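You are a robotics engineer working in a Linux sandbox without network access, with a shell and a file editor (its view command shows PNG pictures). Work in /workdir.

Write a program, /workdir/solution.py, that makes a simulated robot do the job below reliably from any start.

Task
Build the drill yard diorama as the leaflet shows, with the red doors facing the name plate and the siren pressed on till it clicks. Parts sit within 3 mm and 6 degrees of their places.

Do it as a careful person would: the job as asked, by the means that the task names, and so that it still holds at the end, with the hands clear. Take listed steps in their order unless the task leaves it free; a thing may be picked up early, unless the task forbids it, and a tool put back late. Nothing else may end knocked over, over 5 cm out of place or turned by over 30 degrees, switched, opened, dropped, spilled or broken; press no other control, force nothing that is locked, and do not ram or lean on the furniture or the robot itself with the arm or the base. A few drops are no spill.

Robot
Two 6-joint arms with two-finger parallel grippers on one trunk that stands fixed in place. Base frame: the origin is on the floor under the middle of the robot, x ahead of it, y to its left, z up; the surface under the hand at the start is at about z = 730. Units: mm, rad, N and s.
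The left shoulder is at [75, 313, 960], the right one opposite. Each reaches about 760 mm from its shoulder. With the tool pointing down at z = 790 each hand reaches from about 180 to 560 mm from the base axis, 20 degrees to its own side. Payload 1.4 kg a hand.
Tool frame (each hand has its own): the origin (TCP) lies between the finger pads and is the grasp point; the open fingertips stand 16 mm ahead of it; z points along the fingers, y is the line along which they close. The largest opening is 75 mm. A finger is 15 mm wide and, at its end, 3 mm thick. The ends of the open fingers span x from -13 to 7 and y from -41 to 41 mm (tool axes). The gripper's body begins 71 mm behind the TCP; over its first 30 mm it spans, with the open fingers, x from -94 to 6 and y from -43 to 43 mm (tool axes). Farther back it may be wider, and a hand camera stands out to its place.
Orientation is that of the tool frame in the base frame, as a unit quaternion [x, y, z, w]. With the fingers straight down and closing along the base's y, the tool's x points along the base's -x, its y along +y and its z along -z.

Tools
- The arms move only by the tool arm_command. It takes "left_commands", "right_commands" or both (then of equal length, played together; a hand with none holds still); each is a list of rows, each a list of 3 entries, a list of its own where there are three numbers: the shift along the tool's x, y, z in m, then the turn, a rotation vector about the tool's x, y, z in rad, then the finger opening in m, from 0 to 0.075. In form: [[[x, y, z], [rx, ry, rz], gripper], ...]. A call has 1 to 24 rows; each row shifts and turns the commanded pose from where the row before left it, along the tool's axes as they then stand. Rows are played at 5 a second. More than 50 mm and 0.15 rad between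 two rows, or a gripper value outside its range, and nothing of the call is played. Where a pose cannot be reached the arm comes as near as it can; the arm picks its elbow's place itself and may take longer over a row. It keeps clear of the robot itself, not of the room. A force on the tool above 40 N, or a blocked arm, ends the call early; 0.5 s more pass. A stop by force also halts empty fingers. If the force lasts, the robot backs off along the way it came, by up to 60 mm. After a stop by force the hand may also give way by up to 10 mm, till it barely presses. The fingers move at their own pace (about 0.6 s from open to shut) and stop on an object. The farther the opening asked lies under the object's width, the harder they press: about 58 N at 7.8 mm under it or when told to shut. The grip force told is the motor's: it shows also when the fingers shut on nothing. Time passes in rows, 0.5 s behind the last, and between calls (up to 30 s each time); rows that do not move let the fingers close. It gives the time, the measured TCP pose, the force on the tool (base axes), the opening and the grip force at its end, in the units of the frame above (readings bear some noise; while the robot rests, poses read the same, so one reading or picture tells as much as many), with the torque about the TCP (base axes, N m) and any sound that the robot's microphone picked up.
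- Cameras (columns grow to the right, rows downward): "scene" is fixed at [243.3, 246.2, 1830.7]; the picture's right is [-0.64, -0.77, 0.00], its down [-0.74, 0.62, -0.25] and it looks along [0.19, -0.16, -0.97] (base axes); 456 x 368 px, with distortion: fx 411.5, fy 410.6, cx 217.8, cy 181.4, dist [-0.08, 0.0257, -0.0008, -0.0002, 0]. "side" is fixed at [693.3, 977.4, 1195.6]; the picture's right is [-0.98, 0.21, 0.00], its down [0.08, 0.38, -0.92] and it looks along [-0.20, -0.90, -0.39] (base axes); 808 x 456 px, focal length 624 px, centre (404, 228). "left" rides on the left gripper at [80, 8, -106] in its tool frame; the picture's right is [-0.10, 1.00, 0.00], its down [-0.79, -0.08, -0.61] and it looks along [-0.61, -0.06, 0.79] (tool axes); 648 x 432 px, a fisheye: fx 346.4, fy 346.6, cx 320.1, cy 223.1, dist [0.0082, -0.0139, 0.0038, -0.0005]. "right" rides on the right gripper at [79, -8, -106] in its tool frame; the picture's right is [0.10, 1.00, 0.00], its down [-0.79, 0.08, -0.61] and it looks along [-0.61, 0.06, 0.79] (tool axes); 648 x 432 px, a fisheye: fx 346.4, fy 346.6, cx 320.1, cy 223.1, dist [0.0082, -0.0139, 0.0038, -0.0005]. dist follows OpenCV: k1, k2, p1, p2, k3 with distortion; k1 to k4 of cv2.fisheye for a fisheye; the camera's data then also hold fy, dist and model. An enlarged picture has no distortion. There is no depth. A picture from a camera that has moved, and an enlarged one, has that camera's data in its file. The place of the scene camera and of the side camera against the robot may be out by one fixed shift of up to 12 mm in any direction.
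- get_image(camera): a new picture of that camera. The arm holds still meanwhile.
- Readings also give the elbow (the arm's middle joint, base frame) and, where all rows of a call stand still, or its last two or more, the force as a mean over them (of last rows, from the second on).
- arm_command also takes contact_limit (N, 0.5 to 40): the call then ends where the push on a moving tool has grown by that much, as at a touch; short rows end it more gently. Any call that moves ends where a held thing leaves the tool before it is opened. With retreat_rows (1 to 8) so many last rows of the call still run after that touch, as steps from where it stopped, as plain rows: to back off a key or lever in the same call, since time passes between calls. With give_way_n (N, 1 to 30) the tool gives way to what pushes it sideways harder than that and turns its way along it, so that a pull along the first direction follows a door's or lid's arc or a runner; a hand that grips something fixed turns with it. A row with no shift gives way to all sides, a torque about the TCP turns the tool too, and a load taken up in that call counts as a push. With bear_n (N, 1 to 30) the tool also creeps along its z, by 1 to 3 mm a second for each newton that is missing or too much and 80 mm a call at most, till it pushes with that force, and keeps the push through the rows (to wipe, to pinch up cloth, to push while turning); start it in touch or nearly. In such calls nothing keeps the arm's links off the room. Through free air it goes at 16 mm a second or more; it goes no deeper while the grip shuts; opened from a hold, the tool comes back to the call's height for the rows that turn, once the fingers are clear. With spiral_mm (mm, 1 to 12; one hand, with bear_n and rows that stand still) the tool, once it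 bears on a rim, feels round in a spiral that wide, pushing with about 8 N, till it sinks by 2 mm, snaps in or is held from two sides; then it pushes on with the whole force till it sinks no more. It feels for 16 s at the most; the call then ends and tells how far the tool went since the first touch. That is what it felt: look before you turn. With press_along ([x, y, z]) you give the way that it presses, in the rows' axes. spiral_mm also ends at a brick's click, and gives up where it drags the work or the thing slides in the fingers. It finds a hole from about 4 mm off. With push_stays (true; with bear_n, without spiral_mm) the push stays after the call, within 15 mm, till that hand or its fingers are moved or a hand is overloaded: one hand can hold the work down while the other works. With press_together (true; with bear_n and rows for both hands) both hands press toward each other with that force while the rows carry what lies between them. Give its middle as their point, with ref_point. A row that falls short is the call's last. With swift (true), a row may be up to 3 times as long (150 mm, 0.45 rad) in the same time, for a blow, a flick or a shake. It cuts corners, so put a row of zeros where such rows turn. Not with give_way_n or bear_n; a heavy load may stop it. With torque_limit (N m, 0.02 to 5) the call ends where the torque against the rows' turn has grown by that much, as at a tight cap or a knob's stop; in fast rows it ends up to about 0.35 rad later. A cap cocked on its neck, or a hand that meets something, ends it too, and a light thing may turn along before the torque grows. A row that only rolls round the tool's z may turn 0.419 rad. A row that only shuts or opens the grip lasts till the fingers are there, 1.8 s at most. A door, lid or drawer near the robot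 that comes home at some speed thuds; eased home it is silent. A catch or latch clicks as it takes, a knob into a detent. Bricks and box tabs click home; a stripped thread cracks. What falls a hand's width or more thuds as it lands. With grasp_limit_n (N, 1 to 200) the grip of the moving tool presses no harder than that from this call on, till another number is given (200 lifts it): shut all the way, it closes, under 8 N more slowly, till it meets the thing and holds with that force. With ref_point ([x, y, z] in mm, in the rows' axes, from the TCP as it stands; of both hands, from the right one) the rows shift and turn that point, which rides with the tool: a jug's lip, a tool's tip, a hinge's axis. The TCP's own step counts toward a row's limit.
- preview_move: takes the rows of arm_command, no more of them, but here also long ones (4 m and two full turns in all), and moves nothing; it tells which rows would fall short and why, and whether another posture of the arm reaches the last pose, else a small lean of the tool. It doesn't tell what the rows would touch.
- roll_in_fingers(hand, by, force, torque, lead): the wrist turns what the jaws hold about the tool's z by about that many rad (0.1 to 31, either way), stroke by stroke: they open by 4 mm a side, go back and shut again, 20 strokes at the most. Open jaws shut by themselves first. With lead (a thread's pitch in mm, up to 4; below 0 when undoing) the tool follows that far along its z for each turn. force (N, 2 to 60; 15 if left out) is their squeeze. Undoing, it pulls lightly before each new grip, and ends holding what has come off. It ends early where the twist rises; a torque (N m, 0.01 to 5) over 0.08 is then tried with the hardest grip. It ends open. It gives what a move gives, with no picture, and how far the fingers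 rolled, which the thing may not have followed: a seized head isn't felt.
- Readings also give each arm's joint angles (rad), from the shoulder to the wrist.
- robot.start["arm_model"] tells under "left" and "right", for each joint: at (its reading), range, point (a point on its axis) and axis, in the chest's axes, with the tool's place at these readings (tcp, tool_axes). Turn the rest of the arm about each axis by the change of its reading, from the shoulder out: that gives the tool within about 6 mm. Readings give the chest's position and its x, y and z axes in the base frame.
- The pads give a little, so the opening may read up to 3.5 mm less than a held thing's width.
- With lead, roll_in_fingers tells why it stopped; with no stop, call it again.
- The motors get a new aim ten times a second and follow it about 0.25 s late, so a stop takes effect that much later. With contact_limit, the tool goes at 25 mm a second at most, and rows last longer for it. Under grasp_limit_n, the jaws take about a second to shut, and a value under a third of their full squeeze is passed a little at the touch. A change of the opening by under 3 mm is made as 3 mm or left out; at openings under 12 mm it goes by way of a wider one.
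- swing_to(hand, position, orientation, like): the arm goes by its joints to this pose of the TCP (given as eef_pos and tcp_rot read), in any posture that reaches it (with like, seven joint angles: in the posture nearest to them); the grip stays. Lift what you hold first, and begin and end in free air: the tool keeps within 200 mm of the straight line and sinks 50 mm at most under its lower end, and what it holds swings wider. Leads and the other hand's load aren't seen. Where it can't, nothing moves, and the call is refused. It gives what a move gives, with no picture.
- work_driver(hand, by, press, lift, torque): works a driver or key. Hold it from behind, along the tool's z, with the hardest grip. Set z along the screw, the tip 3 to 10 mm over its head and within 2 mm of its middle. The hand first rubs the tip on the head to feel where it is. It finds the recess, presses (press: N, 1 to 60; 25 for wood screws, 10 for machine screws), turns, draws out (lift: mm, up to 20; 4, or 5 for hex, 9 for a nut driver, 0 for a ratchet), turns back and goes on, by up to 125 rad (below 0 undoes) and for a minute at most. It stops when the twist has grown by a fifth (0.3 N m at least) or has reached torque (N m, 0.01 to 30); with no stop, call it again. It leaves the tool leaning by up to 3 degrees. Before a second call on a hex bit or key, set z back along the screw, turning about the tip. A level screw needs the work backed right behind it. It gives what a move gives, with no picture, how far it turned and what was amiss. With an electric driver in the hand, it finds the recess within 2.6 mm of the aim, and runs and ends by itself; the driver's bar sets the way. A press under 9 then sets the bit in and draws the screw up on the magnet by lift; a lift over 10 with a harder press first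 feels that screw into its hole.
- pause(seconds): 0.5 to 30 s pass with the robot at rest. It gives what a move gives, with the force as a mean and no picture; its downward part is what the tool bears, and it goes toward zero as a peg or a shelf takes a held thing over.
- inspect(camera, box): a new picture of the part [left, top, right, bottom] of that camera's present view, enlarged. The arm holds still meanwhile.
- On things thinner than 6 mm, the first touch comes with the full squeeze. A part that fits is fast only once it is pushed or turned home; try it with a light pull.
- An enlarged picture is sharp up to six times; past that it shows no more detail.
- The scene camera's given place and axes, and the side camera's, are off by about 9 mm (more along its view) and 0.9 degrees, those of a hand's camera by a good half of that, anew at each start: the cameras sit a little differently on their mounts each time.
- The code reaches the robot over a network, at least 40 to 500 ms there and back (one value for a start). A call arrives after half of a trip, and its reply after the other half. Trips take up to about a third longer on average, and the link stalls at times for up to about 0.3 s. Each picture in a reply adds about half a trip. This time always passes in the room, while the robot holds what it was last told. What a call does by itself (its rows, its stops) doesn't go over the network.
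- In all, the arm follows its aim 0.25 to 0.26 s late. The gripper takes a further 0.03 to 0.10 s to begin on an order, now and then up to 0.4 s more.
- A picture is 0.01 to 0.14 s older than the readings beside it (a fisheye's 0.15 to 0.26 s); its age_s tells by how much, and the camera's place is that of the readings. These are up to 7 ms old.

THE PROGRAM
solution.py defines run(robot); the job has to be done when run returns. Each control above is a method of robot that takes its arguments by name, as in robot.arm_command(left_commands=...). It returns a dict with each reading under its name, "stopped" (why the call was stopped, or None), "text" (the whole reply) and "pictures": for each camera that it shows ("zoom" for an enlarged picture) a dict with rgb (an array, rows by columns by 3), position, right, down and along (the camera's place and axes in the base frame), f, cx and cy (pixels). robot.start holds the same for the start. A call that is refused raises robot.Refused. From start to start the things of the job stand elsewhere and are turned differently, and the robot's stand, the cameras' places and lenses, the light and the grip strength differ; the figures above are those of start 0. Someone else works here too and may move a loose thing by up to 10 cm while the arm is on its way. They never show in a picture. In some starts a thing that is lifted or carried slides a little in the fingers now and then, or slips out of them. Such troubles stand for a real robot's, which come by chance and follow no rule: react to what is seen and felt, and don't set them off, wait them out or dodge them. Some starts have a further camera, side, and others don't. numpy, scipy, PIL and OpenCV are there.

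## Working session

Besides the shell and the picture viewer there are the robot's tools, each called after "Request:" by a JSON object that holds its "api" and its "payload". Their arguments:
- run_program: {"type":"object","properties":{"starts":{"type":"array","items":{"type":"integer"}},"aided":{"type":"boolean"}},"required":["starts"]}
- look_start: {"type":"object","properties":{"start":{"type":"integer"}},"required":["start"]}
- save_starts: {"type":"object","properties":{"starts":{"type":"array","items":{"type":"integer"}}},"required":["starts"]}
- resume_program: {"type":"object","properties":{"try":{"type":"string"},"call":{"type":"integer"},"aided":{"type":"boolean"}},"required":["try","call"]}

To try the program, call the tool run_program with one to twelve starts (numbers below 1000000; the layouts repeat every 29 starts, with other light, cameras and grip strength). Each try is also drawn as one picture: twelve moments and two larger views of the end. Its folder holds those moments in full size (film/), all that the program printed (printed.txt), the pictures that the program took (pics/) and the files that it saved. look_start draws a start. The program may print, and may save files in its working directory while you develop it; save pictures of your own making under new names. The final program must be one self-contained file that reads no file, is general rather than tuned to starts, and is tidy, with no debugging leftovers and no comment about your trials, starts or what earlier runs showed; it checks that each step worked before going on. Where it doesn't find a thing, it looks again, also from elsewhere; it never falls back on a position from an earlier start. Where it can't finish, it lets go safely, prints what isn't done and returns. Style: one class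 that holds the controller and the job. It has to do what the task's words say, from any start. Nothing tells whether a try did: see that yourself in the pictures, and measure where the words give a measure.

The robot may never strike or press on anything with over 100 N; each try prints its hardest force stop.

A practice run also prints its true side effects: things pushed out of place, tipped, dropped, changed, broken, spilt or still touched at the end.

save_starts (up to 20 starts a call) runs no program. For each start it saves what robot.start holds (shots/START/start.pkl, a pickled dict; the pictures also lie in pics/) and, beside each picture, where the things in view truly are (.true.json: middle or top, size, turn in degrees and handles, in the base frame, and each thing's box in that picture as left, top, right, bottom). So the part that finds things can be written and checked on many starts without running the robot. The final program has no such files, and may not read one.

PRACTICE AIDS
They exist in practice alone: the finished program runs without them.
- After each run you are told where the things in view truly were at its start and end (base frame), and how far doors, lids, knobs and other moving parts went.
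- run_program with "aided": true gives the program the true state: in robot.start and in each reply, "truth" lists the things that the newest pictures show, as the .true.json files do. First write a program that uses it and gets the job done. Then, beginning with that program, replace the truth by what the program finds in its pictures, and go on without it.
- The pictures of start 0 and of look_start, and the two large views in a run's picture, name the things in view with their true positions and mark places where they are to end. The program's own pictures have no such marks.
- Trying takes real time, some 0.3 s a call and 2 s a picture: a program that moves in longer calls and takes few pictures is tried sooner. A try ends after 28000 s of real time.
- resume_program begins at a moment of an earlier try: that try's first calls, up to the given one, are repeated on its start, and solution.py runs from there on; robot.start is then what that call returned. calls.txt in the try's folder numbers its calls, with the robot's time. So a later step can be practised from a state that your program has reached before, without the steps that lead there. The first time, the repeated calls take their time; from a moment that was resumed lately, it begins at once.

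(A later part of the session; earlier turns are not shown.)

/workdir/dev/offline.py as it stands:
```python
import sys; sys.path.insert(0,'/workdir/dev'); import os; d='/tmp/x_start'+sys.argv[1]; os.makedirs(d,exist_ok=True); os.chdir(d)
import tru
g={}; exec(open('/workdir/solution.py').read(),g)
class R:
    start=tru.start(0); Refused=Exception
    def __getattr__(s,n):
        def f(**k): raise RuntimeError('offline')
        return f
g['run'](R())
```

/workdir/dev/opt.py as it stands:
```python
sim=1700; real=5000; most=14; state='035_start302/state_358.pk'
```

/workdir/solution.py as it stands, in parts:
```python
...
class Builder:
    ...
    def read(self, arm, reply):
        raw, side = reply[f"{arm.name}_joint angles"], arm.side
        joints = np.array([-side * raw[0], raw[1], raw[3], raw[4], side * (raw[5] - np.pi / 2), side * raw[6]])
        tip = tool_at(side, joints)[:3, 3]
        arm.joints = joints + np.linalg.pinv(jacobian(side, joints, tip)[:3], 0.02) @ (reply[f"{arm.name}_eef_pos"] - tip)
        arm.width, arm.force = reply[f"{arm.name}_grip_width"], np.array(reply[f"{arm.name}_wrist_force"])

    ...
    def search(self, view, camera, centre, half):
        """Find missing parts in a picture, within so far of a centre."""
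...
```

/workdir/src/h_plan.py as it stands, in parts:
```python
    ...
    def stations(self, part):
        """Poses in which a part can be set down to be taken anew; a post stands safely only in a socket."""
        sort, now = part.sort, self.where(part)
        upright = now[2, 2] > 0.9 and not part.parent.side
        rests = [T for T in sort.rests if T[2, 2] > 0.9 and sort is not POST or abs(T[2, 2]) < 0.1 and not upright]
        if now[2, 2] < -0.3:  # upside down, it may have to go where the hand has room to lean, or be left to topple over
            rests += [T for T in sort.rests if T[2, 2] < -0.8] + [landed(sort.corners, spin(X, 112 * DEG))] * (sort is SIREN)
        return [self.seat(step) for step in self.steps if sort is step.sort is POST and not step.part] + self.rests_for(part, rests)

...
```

```bash
cd /workdir; sed -i 's/spin(X, 112 \* DEG)/spin(X, 97 * DEG)/' src/h_plan.py; echo "sim=1700; real=5000; most=14; upto=8; state='035_start302/state_358.pk'" > dev/opt.py; grep -n "_upto" dev/trace.py | head -3; ./build.sh dev/tail_dev.py
```

```text
128:        if sum(bool(x.part) for x in s.steps)>=getattr(s,'_upto',99): raise robot.Cap('upto')
2075 solution.py
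```

Request:
{"api": "resume_program", "payload": {"try": "035_start302", "call": 358}}

```text
start 302: the program ran to its end; ended at 943 s after 81 calls; force stops 0; side effects: none; picture: runs/040_start302/film.png
truly, at the start (base frame, mm): tower ground storey middle [308.0, 255.0, 768.0], turned 89.0 degrees; tower window storey middle [543.0, 116.0, 768.0], turned -31.0 degrees; tower window storey middle [520.0, 421.0, 768.0], turned -169.0 degrees; tower roof deck middle [321.0, 370.0, 754.0], turned -59.0 degrees; model pump house middle [542.0, -79.0, 767.0], turned -85.0 degrees; pump house roof middle [243.0, -18.0, 751.0], turned 179.0 degrees; model water butt middle [328.0, -291.0, 758.0], turned -88.0 degrees; model lantern post middle [442.0, -267.0, 787.0], turned -90.0 degrees; model lantern post middle [502.0, -267.0, 787.0], turned -90.0 degrees; model siren middle [384.0, -171.0, 748.0], turned 28.0 degrees; diorama base middle [412.0, 53.0, 750.0], turned -90.0 degrees; diorama project board middle [412.0, 53.0, 739.0], turned -90.0 degrees
truly, at the end (base frame, mm): tower ground storey middle [436.0, 125.0, 782.0], turned -90.0 degrees; tower window storey middle [435.0, 125.0, 832.0], turned -90.0 degrees; tower window storey middle [436.0, 124.0, 882.0], turned -180.0 degrees; tower roof deck middle [436.0, 124.0, 918.0], turned 90.0 degrees; model pump house middle [438.0, 25.0, 781.0], turned -90.0 degrees; pump house roof middle [438.0, 25.0, 814.0], turned -90.0 degrees; model water butt middle [446.0, -51.0, 772.0], turned 119.0 degrees; model lantern post middle [442.0, -267.0, 787.0], turned -90.0 degrees; model lantern post middle [502.0, -267.0, 787.0], turned -90.0 degrees; model siren middle [436.0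, 124.0, 936.0], turned -62.0 degrees; diorama base middle [412.0, 53.0, 750.0], turned -90.0 degrees; diorama project board middle [412.0, 53.0, 739.0], turned -90.0 degrees; diorama leaflet middle [743.0, 61.0, 863.0], turned -79.0 degrees
rec.Cap: upto
done 8 real 418 cpu 121 sim 941
```

```bash
cd /workdir; grep " -> \|SEATED\|!!\|shove " runs/040_start302/trace.txt | cut -c1-110 | head -30
```

```text
358   702     -> right at [524.2 -85.8 739.7] pinch [ 0.  3. 10.] tilt 19 
362   721     -> left at [520.7 -93.9 747.8] pinch [0.  0.  5.5] tilt 45 
372   776   grip 0 -> 18.0
375   777     -> board [297.9 213.2 743. ] tilt 36
379   816     -> board [298.1 230.8 740.8] tilt 40
394   854    grip 40 -> 40.0
397   856     -> left at [294.6 232.5 740.3] pinch [ 0.8 -2.9 10. ] tilt 36 
405   886   grip 0 -> 19.4
408   888     -> roof deck [444.8 130.  917.8] tilt 49
428   929     grip 0 -> 18.7
436   940    grip 40 -> 40.0
439   942  SEATED siren
```

```bash
cd /workdir; rm -rf /tmp/src_040; cp -r src /tmp/src_040; python3 - <<'EOF'
p='/workdir/src/a_geom.py'; s=open(p).read()
if not s.startswith('"""'):
    open(p,'w').write('''"""Builds the drill yard diorama.

Models of the kit's parts are fitted in the cameras' pictures, and each part is steered into its seat
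by what the hand's camera sees of the part and of the seat together.
"""
'''+s)
EOF
echo 'sim=1900; real=7000; most=14' > dev/opt.py; ./build.sh dev/tail_dev.py; timeout 400 python3 dev/offline.py 150 2>&1 | uniq -c | tail -5; ./build.sh; python3 - <<'EOF'
import ast,re,collections
s=open('/workdir/solution.py').read(); t=ast.parse(s)
print('classes',[n.name for n in ast.walk(t) if isinstance(n,ast.ClassDef)],'longest line',max(map(len,s.split('\n'))))
words=collections.Counter(re.findall(r'\w+',s))
defs=[n.name for n in ast.walk(t) if isinstance(n,ast.FunctionDef)]+[x.id for n in t.body if isinstance(n,ast.Assign) for x in ast.walk(n.targets[0]) if isinstance(x,ast.Name)]
print('unused',[d for d in defs if words[d]<2])
print([l.strip()[:90] for l in s.split('\n') if re.search(r'open\(|pickle|truth|print\(|import |TODO|debug|trial|start ?\d|sleep',l)])
EOF
grep -o '#.*' solution.py | grep -v '^# ---' | cut -c1-110 | head -50
```

```text
2080 solution.py
     15 Setback: offline
      1 rec.Cap: setbacks
      1 done 0 real 0 cpu 0 sim 0
2068 solution.py
classes ['Builder'] longest line 132
unused ['run', '__init__']
['import functools', 'import itertools', 'from types import SimpleNamespace as Bag', 'import cv2', 'import numpy as np', 'from scipy.linalg import block_diag', 'from scipy.spatial import ConvexHull', 'from scipy.spatial.transform import Rotation', 'print(f"Setback: {trouble}")', 'print(f"Not in place: {\', \'.join(undone)}." if undone else "The diorama is built.")']
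# Each thing's origin is the middle of its underside; doors and name plate face its -y.
# the spot between the fingertips, in the tool's frame
# the way from the hand's camera to that spot
# with FINGER's z, x of the back edge, inner and outer face
# what each may turn out to be once its walls are seen
# about where it leans, in the board's frame
# The leaflet's steps: the part, the step that it stands on (or the base), its place there,
# how deep it goes in, and from how far aside it is still guided in.
# errors that all edges may share
# it may lie in shade
# N mm per rad
# how far a joint trails its command
# how exactly it stops
# the joint that lowers the tool
# neither finger is at a corner
# seen end on, it hides its tilt
# The tool's poses that have the tip of its shut fingers at the origin.
# how far a joint may lie from its reading
# the part of that which changes with each move
# N; the hollow parts stand no hard grip
# what the microphone makes of the siren's catch
# mm, degrees
# rad by which the hand may lean other than planned
# mm by which a blocked load is tried aside
# mm over the mouth of a seat
# the cost of setting a part down on the way, against those of strain and of narrow gaps
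# half the length and width of the area around the board in which parts are sought
# the controller has moved the commanded pose, and does not tell where to
# the straighter the arm, the more its joints may miss
# where it would land, or deeper if a seat is there
# lying, it may show its doors or a window
# a level view tells little of where a small part is
# upside down, it may have to go where the hand has room to lean, or be left to topple over
# a grasp without neighbours may be missed by a hair
# it may roll on
# held by its edges, it would give way when pushed home
# it lies awkwardly, and may lie better elsewhere
# in the hand's shadow it may show only faintly
# lifting it could take the deck along
# in its socket it must not be pushed, so find it anew
# its size in the picture tells its distance only roughly
# its distance from the camera is not known exactly
# it can only be so low inside its socket
```

Request:
{"api": "run_program", "payload": {"starts": [406,407,408,409,410,411,412,413,414,415,416,417]}}

```text
start 406: the program ran to its end; ended at 673 s after 470 calls; force stops 0; side effects: none; picture: runs/041_start406/film.png
truly, at the start (base frame, mm): tower ground storey middle [377.0, 228.0, 768.0], turned -3.0 degrees; tower window storey middle [572.0, 283.0, 768.0], turned 165.0 degrees; tower window storey middle [685.0, 309.0, 766.0], turned -157.0 degrees; tower roof deck middle [451.0, 475.0, 754.0], turned -131.0 degrees; model pump house middle [680.0, 145.0, 766.0], turned -108.0 degrees; pump house roof middle [350.0, -110.0, 752.0], turned -128.0 degrees; model water butt middle [407.0, -292.0, 749.0], turned -163.0 degrees; model lantern post middle [542.0, -217.0, 787.0], turned -90.0 degrees; model lantern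 post middle [602.0, -217.0, 787.0], turned -90.0 degrees; model siren middle [393.0, 14.0, 748.0], turned -132.0 degrees; diorama base middle [512.0, 103.0, 750.0], turned -90.0 degrees; diorama project board middle [512.0, 103.0, 739.0], turned -90.0 degrees
truly, at the end (base frame, mm): tower ground storey middle [536.0, 175.0, 782.0], turned -90.0 degrees; tower window storey middle [536.0, 175.0, 832.0], turned 0.0 degrees; tower window storey middle [535.0, 175.0, 882.0], turned 180.0 degrees; tower roof deck middle [535.0, 175.0, 918.0], turned -90.0 degrees; model pump house middle [538.0, 75.0, 781.0], turned -90.0 degrees; pump house roof middle [538.0, 75.0, 814.0], turned -90.0 degrees; model water butt middle [546.0, -1.0, 772.0], turned 167.0 degrees; model lantern post middle [467.0, 211.0, 792.0], turned -89.0 degrees; model lantern post middle [466.0, -5.0, 792.0], turned -91.0 degrees; model siren middle [535.0, 175.0, 936.0], turned -118.0 degrees
Setback: the pump house is not where it was
Setback: the pump house is not to be seen in the fingers
The diorama is built.

start 407: the program ran to its end; ended at 580 s after 374 calls; force stops 0; side effects: none; picture: runs/041_start407/film.png
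truly, at the start (base frame, mm): tower ground storey middle [257.0, 185.0, 768.0], turned 71.0 degrees; tower window storey middle [561.0, 152.0, 768.0], turned -160.0 degrees; tower window storey middle [495.0, 482.0, 768.0], turned 134.0 degrees; tower roof deck middle [323.0, 388.0, 754.0], turned 29.0 degrees; model pump house middle [569.0, -72.0, 767.0], turned 81.0 degrees; pump house roof middle [332.0, -140.0, 752.0], turned 157.0 degrees; model water butt middle [347.0, -303.0, 744.0], turned -180.0 degrees; model lantern post middle [442.0, -217.0, 787.0], turned -90.0 degrees; model lantern post middle [502.0, -217.0, 787.0], turned -90.0 degrees; model siren middle [292.0, -56.0, 748.0], turned 154.0 degrees; diorama base middle [412.0, 103.0, 750.0], turned -90.0 degrees; diorama project board middle [412.0, 103.0, 739.0], turned -90.0 degrees
truly, at the end (base frame, mm): tower ground storey middle [436.0, 175.0, 782.0], turned -90.0 degrees; tower window storey middle [436.0, 175.0, 832.0], turned 89.0 degrees; tower window storey middle [436.0, 174.0, 882.0], turned -91.0 degrees; tower roof deck middle [436.0, 174.0, 918.0], turned 89.0 degrees; model pump house middle [438.0, 75.0, 781.0], turned -91.0 degrees; pump house roof middle [438.0, 75.0, 814.0], turned 90.0 degrees; model water butt middle [446.0, -1.0, 772.0], turned -164.0 degrees; model lantern post middle [366.0, 211.0, 792.0], turned -107.0 degrees; model lantern post middle [366.0, -5.0, 792.0], turned 133.0 degrees; model siren middle [436.0, 174.0, 936.0], turned 122.0 degrees; diorama base middle [412.0, 103.0, 750.0], turned -90.0 degrees
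The diorama is built.

start 408: the program ran to its end; ended at 502 s after 315 calls; force stops 0; side effects: none; picture: runs/041_start408/film.png
truly, at the start (base frame, mm): tower ground storey middle [308.0, 311.0, 768.0], turned 69.0 degrees; tower window storey middle [590.0, 145.0, 765.0], turned -38.0 degrees; tower window storey middle [480.0, 456.0, 768.0], turned -14.0 degrees; tower roof deck middle [371.0, 424.0, 754.0], turned -84.0 degrees; model pump house middle [537.0, -135.0, 767.0], turned -95.0 degrees; pump house roof middle [417.0, -112.0, 752.0], turned -90.0 degrees; model water butt middle [290.0, -238.0, 758.0], turned 36.0 degrees; model lantern post middle [442.0, -217.0, 787.0], turned -90.0 degrees; model lantern post middle [502.0, -217.0, 787.0], turned -90.0 degrees; model siren middle [286.0, -8.0, 748.0], turned -131.0 degrees; diorama base middle [412.0, 103.0, 750.0], turned -90.0 degrees; diorama project board middle [412.0, 103.0, 739.0], turned -90.0 degrees
truly, at the end (base frame, mm): tower ground storey middle [436.0, 175.0, 782.0], turned -90.0 degrees; tower window storey middle [437.0, 174.0, 832.0], turned -90.0 degrees; tower window storey middle [437.0, 174.0, 882.0], turned 180.0 degrees; tower roof deck middle [437.0, 174.0, 918.0], turned 90.0 degrees; model pump house middle [438.0, 75.0, 781.0], turned -90.0 degrees; pump house roof middle [439.0, 75.0, 814.0], turned -90.0 degrees; model water butt middle [446.0, -1.0, 772.0], turned 156.0 degrees; model lantern post middle [366.0, 211.0, 792.0], turned -60.0 degrees; model lantern post middle [366.0, -5.0, 793.0], turned 134.0 degrees; model siren middle [437.0, 174.0, 936.0], turned 167.0 degrees; diorama base middle [412.0, 103.0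, 750.0], turned -90.0 degrees
The diorama is built.

start 409: the program ran to its end; ended at 695 s after 485 calls; force stops 0; side effects: none; picture: runs/041_start409/film.png
truly, at the start (base frame, mm): tower ground storey middle [367.0, 245.0, 768.0], turned 140.0 degrees; tower window storey middle [486.0, 325.0, 768.0], turned 23.0 degrees; tower window storey middle [649.0, 397.0, 768.0], turned -76.0 degrees; tower roof deck middle [392.0, 419.0, 754.0], turned -164.0 degrees; model pump house middle [713.0, -180.0, 763.0], turned 113.0 degrees; pump house roof middle [517.0, -112.0, 752.0], turned -90.0 degrees; model water butt middle [366.0, -198.0, 758.0], turned 156.0 degrees; model lantern post middle [542.0, -217.0, 787.0], turned -90.0 degrees; model lantern post middle [602.0, -217.0, 787.0], turned -90.0 degrees; model siren middle [417.0, -68.0, 748.0], turned 35.0 degrees; diorama base middle [512.0, 103.0, 750.0], turned -90.0 degrees; diorama project board middle [512.0, 103.0, 739.0], turned -90.0 degrees
truly, at the end (base frame, mm): tower ground storey middle [536.0, 175.0, 782.0], turned -90.0 degrees; tower window storey middle [537.0, 175.0, 832.0], turned 0.0 degrees; tower window storey middle [537.0, 175.0, 882.0], turned -90.0 degrees; tower roof deck middle [538.0, 175.0, 918.0], turned -90.0 degrees; model pump house middle [538.0, 75.0, 781.0], turned -90.0 degrees; pump house roof middle [538.0, 75.0, 814.0], turned -90.0 degrees; model water butt middle [546.0, -1.0, 772.0], turned 92.0 degrees; model lantern post middle [466.0, 211.0, 792.0], turned -58.0 degrees; model lantern post middle [466.0, -5.0, 793.0], turned -117.0 degrees; model siren middle [538.0, 175.0, 936.0], turned -7.0 degrees
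Setback: the pump house is not where it was
Setback: the roof does not go into its place
Setback: the roof does not go into its place
The diorama is built.

start 410: the program ran to its end; ended at 603 s after 399 calls; force stops 0; side effects: none; picture: runs/041_start410/film.png
truly, at the start (base frame, mm): tower ground storey middle [343.0, 222.0, 768.0], turned -92.0 degrees; tower window storey middle [639.0, 162.0, 765.0], turned -114.0 degrees; tower window storey middle [609.0, 420.0, 768.0], turned 111.0 degrees; tower roof deck middle [380.0, 459.0, 754.0], turned 61.0 degrees; model pump house middle [482.0, -300.0, 763.0], turned 6.0 degrees; pump house roof middle [413.0, -99.0, 752.0], turned 58.0 degrees; model water butt middle [348.0, -208.0, 758.0], turned 165.0 degrees; model lantern post middle [492.0, -217.0, 787.0], turned -90.0 degrees; model lantern post middle [552.0, -217.0, 787.0], turned -90.0 degrees; model siren middle [285.0, -104.0, 740.0], turned -89.0 degrees; diorama base middle [462.0, 103.0, 750.0], turned -90.0 degrees; diorama project board middle [462.0, 103.0, 739.0], turned -90.0 degrees
truly, at the end (base frame, mm): tower ground storey middle [486.0, 175.0, 782.0], turned -90.0 degrees; tower window storey middle [486.0, 175.0, 832.0], turned 179.0 degrees; tower window storey middle [487.0, 175.0, 882.0], turned 88.0 degrees; tower roof deck middle [487.0, 175.0, 918.0], turned 178.0 degrees; model pump house middle [488.0, 75.0, 781.0], turned -90.0 degrees; pump house roof middle [487.0, 75.0, 814.0], turned 90.0 degrees; model water butt middle [496.0, -1.0, 772.0], turned 89.0 degrees; model lantern post middle [416.0, 211.0, 792.0], turned -88.0 degrees; model lantern post middle [416.0, -5.0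, 792.0], turned 146.0 degrees; model siren middle [487.0, 175.0, 936.0], turned -20.0 degrees
The diorama is built.

start 411: the program ran to its end; ended at 602 s after 330 calls; force stops 0; side effects: none; picture: runs/041_start411/film.png
truly, at the start (base frame, mm): tower ground storey middle [328.0, 85.0, 768.0], turned 166.0 degrees; tower window storey middle [538.0, 329.0, 768.0], turned 4.0 degrees; tower window storey middle [591.0, 177.0, 768.0], turned 102.0 degrees; tower roof deck middle [364.0, 339.0, 754.0], turned 112.0 degrees; model pump house middle [582.0, 43.0, 767.0], turned 84.0 degrees; pump house roof middle [310.0, -57.0, 752.0], turned -34.0 degrees; model water butt middle [384.0, -326.0, 758.0], turned -34.0 degrees; model lantern post middle [492.0, -317.0, 787.0], turned -90.0 degrees; model lantern post middle [552.0, -317.0, 787.0], turned -90.0 degrees; model siren middle [355.0, -216.0, 748.0], turned -172.0 degrees; diorama base middle [462.0, 3.0, 750.0], turned -90.0 degrees; diorama project board middle [462.0, 3.0, 739.0], turned -90.0 degrees
truly, at the end (base frame, mm): tower ground storey middle [486.0, 75.0, 782.0], turned -90.0 degrees; tower window storey middle [487.0, 74.0, 882.0], turned 90.0 degrees; tower window storey middle [487.0, 75.0, 832.0], turned 90.0 degrees; tower roof deck middle [486.0, 74.0, 918.0], turned 90.0 degrees; model pump house middle [488.0, -25.0, 781.0], turned -90.0 degrees; pump house roof middle [489.0, -25.0, 814.0], turned 90.0 degrees; model water butt middle [496.0, -101.0, 772.0], turned -168.0 degrees; model lantern post middle [416.0, 111.0, 792.0], turned -31.0 degrees; model lantern post middle [416.0, -105.0, 792.0], turned 149.0 degrees; model siren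 middle [486.0, 74.0, 936.0], turned 163.0 degrees; diorama base middle [462.0, 3.0, 750.0], turned -90.0 degrees; diorama project board middle [462.0, 3.0, 739.0], turned -90.0 degrees
The diorama is built.

start 412: the program ran to its end; ended at 520 s after 413 calls; force stops 0; side effects: none; picture: runs/041_start412/film.png
truly, at the start (base frame, mm): tower ground storey middle [287.0, 235.0, 766.0], turned 18.0 degrees; tower window storey middle [605.0, 243.0, 768.0], turned -156.0 degrees; tower window storey middle [562.0, 397.0, 768.0], turned -32.0 degrees; tower roof deck middle [350.0, 355.0, 754.0], turned 27.0 degrees; model pump house middle [619.0, 138.0, 767.0], turned 62.0 degrees; pump house roof middle [475.0, -97.0, 752.0], turned -80.0 degrees; model water butt middle [395.0, -274.0, 758.0], turned 42.0 degrees; model lantern post middle [492.0, -217.0, 787.0], turned -90.0 degrees; model lantern post middle [552.0, -217.0, 787.0], turned -90.0 degrees; model siren middle [366.0, -129.0, 748.0], turned 28.0 degrees; diorama base middle [462.0, 103.0, 750.0], turned -90.0 degrees; diorama project board middle [462.0, 103.0, 739.0], turned -90.0 degrees
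truly, at the end (base frame, mm): tower ground storey middle [486.0, 175.0, 782.0], turned -90.0 degrees; tower window storey middle [486.0, 175.0, 832.0], turned 90.0 degrees; tower window storey middle [487.0, 175.0, 882.0], turned 0.0 degrees; tower roof deck middle [487.0, 175.0, 918.0], turned 180.0 degrees; model pump house middle [488.0, 75.0, 781.0], turned -90.0 degrees; pump house roof middle [489.0, 75.0, 814.0], turned -90.0 degrees; model water butt middle [496.0, -1.0, 772.0], turned -136.0 degrees; model lantern post middle [416.0, 211.0, 792.0], turned -91.0 degrees; model lantern post middle [416.0, -5.0, 792.0], turned 148.0 degrees; model siren middle [487.0, 175.0, 936.0], turned -20.0 degrees
The diorama is built.

start 413: the program ran to its end; ended at 658 s after 433 calls; force stops 0; side effects: none; picture: runs/041_start413/film.png
truly, at the start (base frame, mm): tower ground storey middle [387.0, 217.0, 768.0], turned 147.0 degrees; tower window storey middle [501.0, 391.0, 768.0], turned 156.0 degrees; tower window storey middle [601.0, 401.0, 768.0], turned 40.0 degrees; tower roof deck middle [409.0, 331.0, 754.0], turned 75.0 degrees; model pump house middle [659.0, -2.0, 767.0], turned -168.0 degrees; pump house roof middle [370.0, -27.0, 752.0], turned 173.0 degrees; model water butt middle [456.0, -316.0, 758.0], turned -107.0 degrees; model lantern post middle [542.0, -267.0, 787.0], turned -90.0 degrees; model lantern post middle [602.0, -267.0, 787.0], turned -90.0 degrees; model siren middle [403.0, -142.0, 748.0], turned -13.0 degrees; diorama base middle [512.0, 53.0, 750.0], turned -90.0 degrees; diorama project board middle [512.0, 53.0, 739.0], turned -90.0 degrees
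truly, at the end (base frame, mm): tower ground storey middle [536.0, 125.0, 782.0], turned -90.0 degrees; tower window storey middle [536.0, 125.0, 832.0], turned 90.0 degrees; tower window storey middle [536.0, 125.0, 882.0], turned 0.0 degrees; tower roof deck middle [535.0, 126.0, 918.0], turned 90.0 degrees; model pump house middle [539.0, 25.0, 781.0], turned -90.0 degrees; pump house roof middle [538.0, 25.0, 814.0], turned -90.0 degrees; model water butt middle [546.0, -51.0, 772.0], turned -89.0 degrees; model lantern post middle [466.0, 161.0, 792.0], turned -78.0 degrees; model lantern post middle [467.0, -55.0, 792.0], turned -101.0 degrees; model siren middle [535.0, 126.0, 936.0], turned 30.0 degrees
The diorama is built.

start 414: the program ran to its end; ended at 591 s after 416 calls; force stops 0; side effects: none; picture: runs/041_start414/film.png
truly, at the start (base frame, mm): tower ground storey middle [333.0, 28.0, 768.0], turned 72.0 degrees; tower window storey middle [583.0, 344.0, 768.0], turned 89.0 degrees; tower window storey middle [435.0, 408.0, 765.0], turned 41.0 degrees; tower roof deck middle [333.0, 323.0, 754.0], turned -73.0 degrees; model pump house middle [616.0, -29.0, 767.0], turned -90.0 degrees; pump house roof middle [467.0, -212.0, 752.0], turned -90.0 degrees; model water butt middle [422.0, -408.0, 744.0], turned 6.0 degrees; model lantern post middle [492.0, -317.0, 787.0], turned -90.0 degrees; model lantern post middle [552.0, -317.0, 787.0], turned -90.0 degrees; model siren middle [323.0, -114.0, 748.0], turned 32.0 degrees; diorama base middle [462.0, 3.0, 750.0], turned -90.0 degrees; diorama project board middle [462.0, 3.0, 739.0], turned -90.0 degrees
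truly, at the end (base frame, mm): tower ground storey middle [486.0, 75.0, 782.0], turned -90.0 degrees; tower window storey middle [486.0, 75.0, 832.0], turned -1.0 degrees; tower window storey middle [486.0, 75.0, 882.0], turned 0.0 degrees; tower roof deck middle [485.0, 76.0, 918.0], turned 0.0 degrees; model pump house middle [488.0, -25.0, 781.0], turned -90.0 degrees; pump house roof middle [489.0, -25.0, 814.0], turned -90.0 degrees; model water butt middle [496.0, -101.0, 772.0], turned -134.0 degrees; model lantern post middle [416.0, 111.0, 792.0], turned -16.0 degrees; model lantern post middle [416.0, -105.0, 792.0], turned 122.0 degrees; model siren middle [485.0, 76.0, 936.0], turned -25.0 degrees; diorama base middle [462.0, 3.0, 750.0], turned -90.0 degrees; diorama project board middle [462.0, 3.0, 739.0], turned -90.0 degrees
Setback: the right arm was stopped: stopped in row 5 (right hand): the held thing left the tool; the commanded pose is now the measured one
The diorama is built.

start 415: the program ran to its end; ended at 665 s after 424 calls; force stops 0; side effects: none; picture: runs/041_start415/film.png
truly, at the start (base frame, mm): tower ground storey middle [362.0, 303.0, 768.0], turned -90.0 degrees; tower window storey middle [541.0, 224.0, 768.0], turned 27.0 degrees; tower window storey middle [565.0, 109.0, 768.0], turned -10.0 degrees; tower roof deck middle [335.0, 474.0, 754.0], turned 55.0 degrees; model pump house middle [585.0, -198.0, 765.0], turned 7.0 degrees; pump house roof middle [248.0, -57.0, 752.0], turned 157.0 degrees; model water butt middle [346.0, -236.0, 758.0], turned -166.0 degrees; model lantern post middle [442.0, -217.0, 787.0], turned -90.0 degrees; model lantern post middle [502.0, -217.0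, 787.0], turned -90.0 degrees; model siren middle [242.0, 23.0, 739.0], turned 49.0 degrees; diorama base middle [412.0, 103.0, 750.0], turned -90.0 degrees; diorama project board middle [412.0, 103.0, 739.0], turned -90.0 degrees
truly, at the end (base frame, mm): tower ground storey middle [436.0, 175.0, 782.0], turned -90.0 degrees; tower window storey middle [436.0, 175.0, 832.0], turned 0.0 degrees; tower window storey middle [436.0, 175.0, 882.0], turned 0.0 degrees; tower roof deck middle [436.0, 175.0, 918.0], turned 180.0 degrees; model pump house middle [438.0, 75.0, 781.0], turned -90.0 degrees; pump house roof middle [438.0, 75.0, 814.0], turned -91.0 degrees; model water butt middle [446.0, -1.0, 772.0], turned 60.0 degrees; model lantern post middle [366.0, 211.0, 792.0], turned -112.0 degrees; model lantern post middle [366.0, -5.0, 792.0], turned 135.0 degrees; model siren middle [436.0, 175.0, 936.0], turned -166.0 degrees
Setback: the fingers do not get round the window storey
Setback: the left arm was stopped: stopped in row 6 (left hand): the held thing left the tool; the commanded pose is now the measured one
Setback: the left arm was stopped: stopped in row 17 (left hand): the held thing left the tool; the commanded pose is now the measured one
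Setback: the siren is hard to get at
The diorama is built.

start 416: the program ran to its end; ended at 544 s after 371 calls; force stops 0; side effects: none; picture: runs/041_start416/film.png
truly, at the start (base frame, mm): tower ground storey middle [240.0, 248.0, 766.0], turned -89.0 degrees; tower window storey middle [428.0, 318.0, 768.0], turned -166.0 degrees; tower window storey middle [540.0, 298.0, 768.0], turned 180.0 degrees; tower roof deck middle [340.0, 360.0, 754.0], turned -32.0 degrees; model pump house middle [533.0, -94.0, 767.0], turned -103.0 degrees; pump house roof middle [344.0, -137.0, 752.0], turned 177.0 degrees; model water butt middle [276.0, -251.0, 758.0], turned -11.0 degrees; model lantern post middle [442.0, -267.0, 787.0], turned -90.0 degrees; model lantern post middle [502.0, -267.0, 787.0], turned -90.0 degrees; model siren middle [235.0, -172.0, 739.0], turned -10.0 degrees; diorama base middle [412.0, 53.0, 750.0], turned -90.0 degrees; diorama project board middle [412.0, 53.0, 739.0], turned -90.0 degrees
truly, at the end (base frame, mm): tower ground storey middle [436.0, 125.0, 782.0], turned -90.0 degrees; tower window storey middle [436.0, 125.0, 832.0], turned 90.0 degrees; tower window storey middle [437.0, 125.0, 882.0], turned -90.0 degrees; tower roof deck middle [437.0, 124.0, 918.0], turned 0.0 degrees; model pump house middle [438.0, 25.0, 781.0], turned -90.0 degrees; pump house roof middle [439.0, 25.0, 814.0], turned -90.0 degrees; model water butt middle [446.0, -51.0, 772.0], turned 75.0 degrees; model lantern post middle [366.0, 161.0, 792.0], turned -3.0 degrees; model lantern post middle [366.0, -55.0, 792.0], turned 148.0 degrees; model siren middle [437.0, 124.0, 936.0], turned 4.0 degrees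; diorama base middle [412.0, 53.0, 750.0], turned -90.0 degrees
Setback: the left arm has no free way
The diorama is built.

start 417: the program ran to its end; ended at 581 s after 348 calls; force stops 0; side effects: none; picture: runs/041_start417/film.png
truly, at the start (base frame, mm): tower ground storey middle [242.0, 156.0, 766.0], turned -119.0 degrees; tower window storey middle [508.0, 272.0, 768.0], turned 49.0 degrees; tower window storey middle [567.0, -9.0, 768.0], turned -9.0 degrees; tower roof deck middle [310.0, 356.0, 754.0], turned -18.0 degrees; model pump house middle [587.0, -306.0, 765.0], turned 6.0 degrees; pump house roof middle [426.0, -213.0, 752.0], turned -90.0 degrees; model water butt middle [337.0, -312.0, 758.0], turned 149.0 degrees; model lantern post middle [442.0, -317.0, 787.0], turned -90.0 degrees; model lantern post middle [502.0, -317.0, 787.0], turned -90.0 degrees; model siren middle [292.0, -211.0, 748.0], turned -23.0 degrees; diorama base middle [412.0, 3.0, 750.0], turned -90.0 degrees; diorama project board middle [412.0, 3.0, 739.0], turned -90.0 degrees
truly, at the end (base frame, mm): tower ground storey middle [436.0, 75.0, 782.0], turned -89.0 degrees; tower window storey middle [436.0, 74.0, 882.0], turned 91.0 degrees; tower window storey middle [436.0, 75.0, 832.0], turned -89.0 degrees; tower roof deck middle [436.0, 74.0, 918.0], turned 1.0 degrees; model pump house middle [438.0, -25.0, 781.0], turned -90.0 degrees; pump house roof middle [438.0, -25.0, 814.0], turned -90.0 degrees; model water butt middle [446.0, -101.0, 772.0], turned 75.0 degrees; model lantern post middle [366.0, 111.0, 792.0], turned -134.0 degrees; model lantern post middle [366.0, -105.0, 792.0], turned 135.0 degrees;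 model siren middle [436.0, 74.0, 936.0], turned -4.0 degrees; diorama base middle [412.0, 3.0, 750.0], turned -90.0 degrees; diorama project board middle [412.0, 3.0, 739.0], turned -90.0 degrees
Setback: the left arm has no free way
Setback: the left arm has no free way
Setback: the left arm has no free way
The diorama is built.
```

View /workdir/runs/041_start415/film.png

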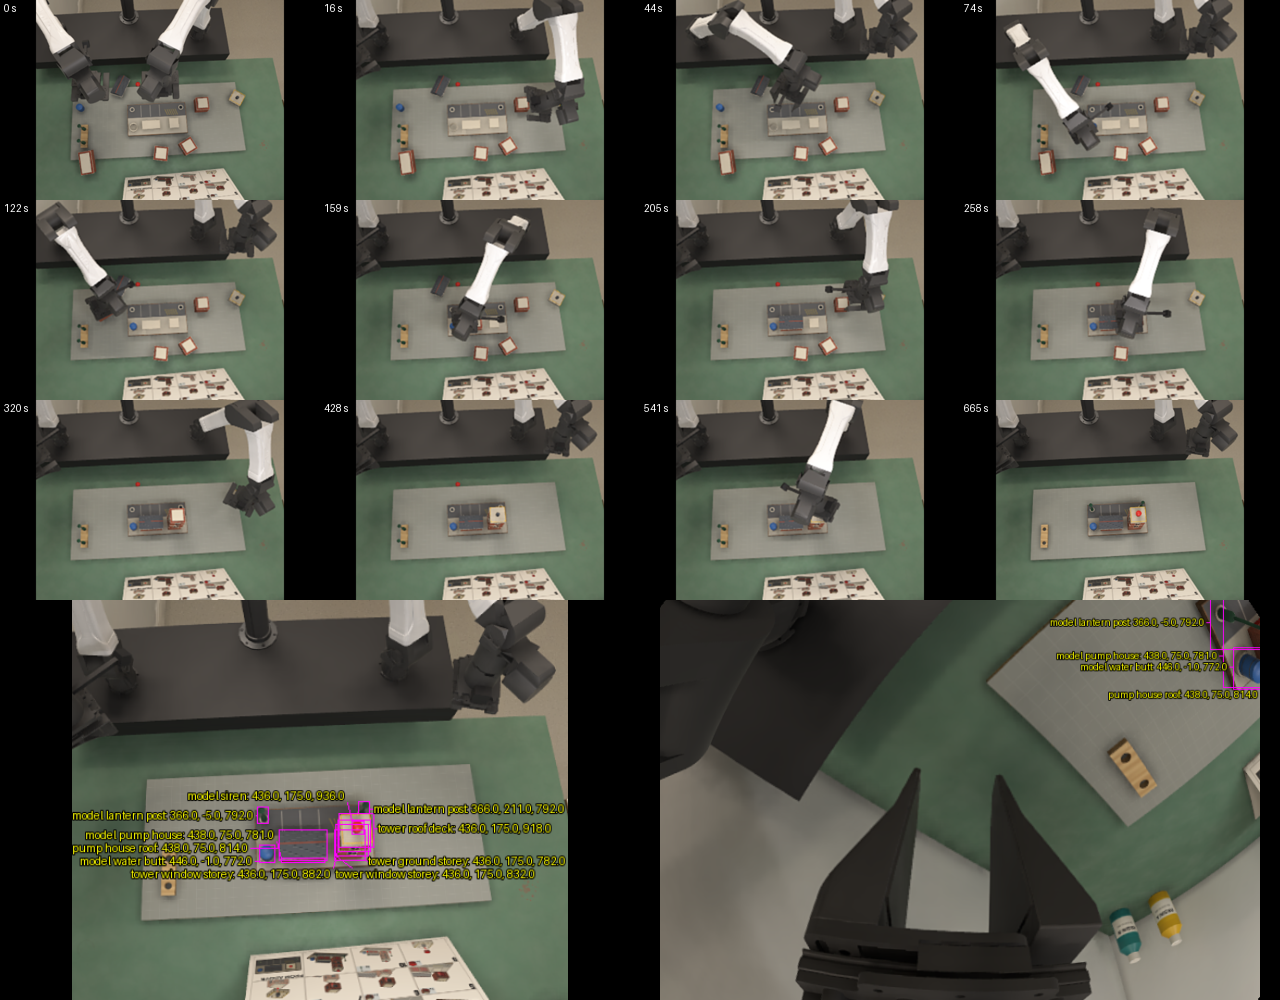

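```bash
cd /workdir; cp solution.py dev/good_041.py; rm -rf /tmp/src_041; cp -r src /tmp/src_041; md5sum solution.py; df -h /workdir | tail -1
```

```text
b1391c6e6b1069dd8426f47c1bcb8812  solution.py
/dev/vda        252G   16G   66G  19% /
```

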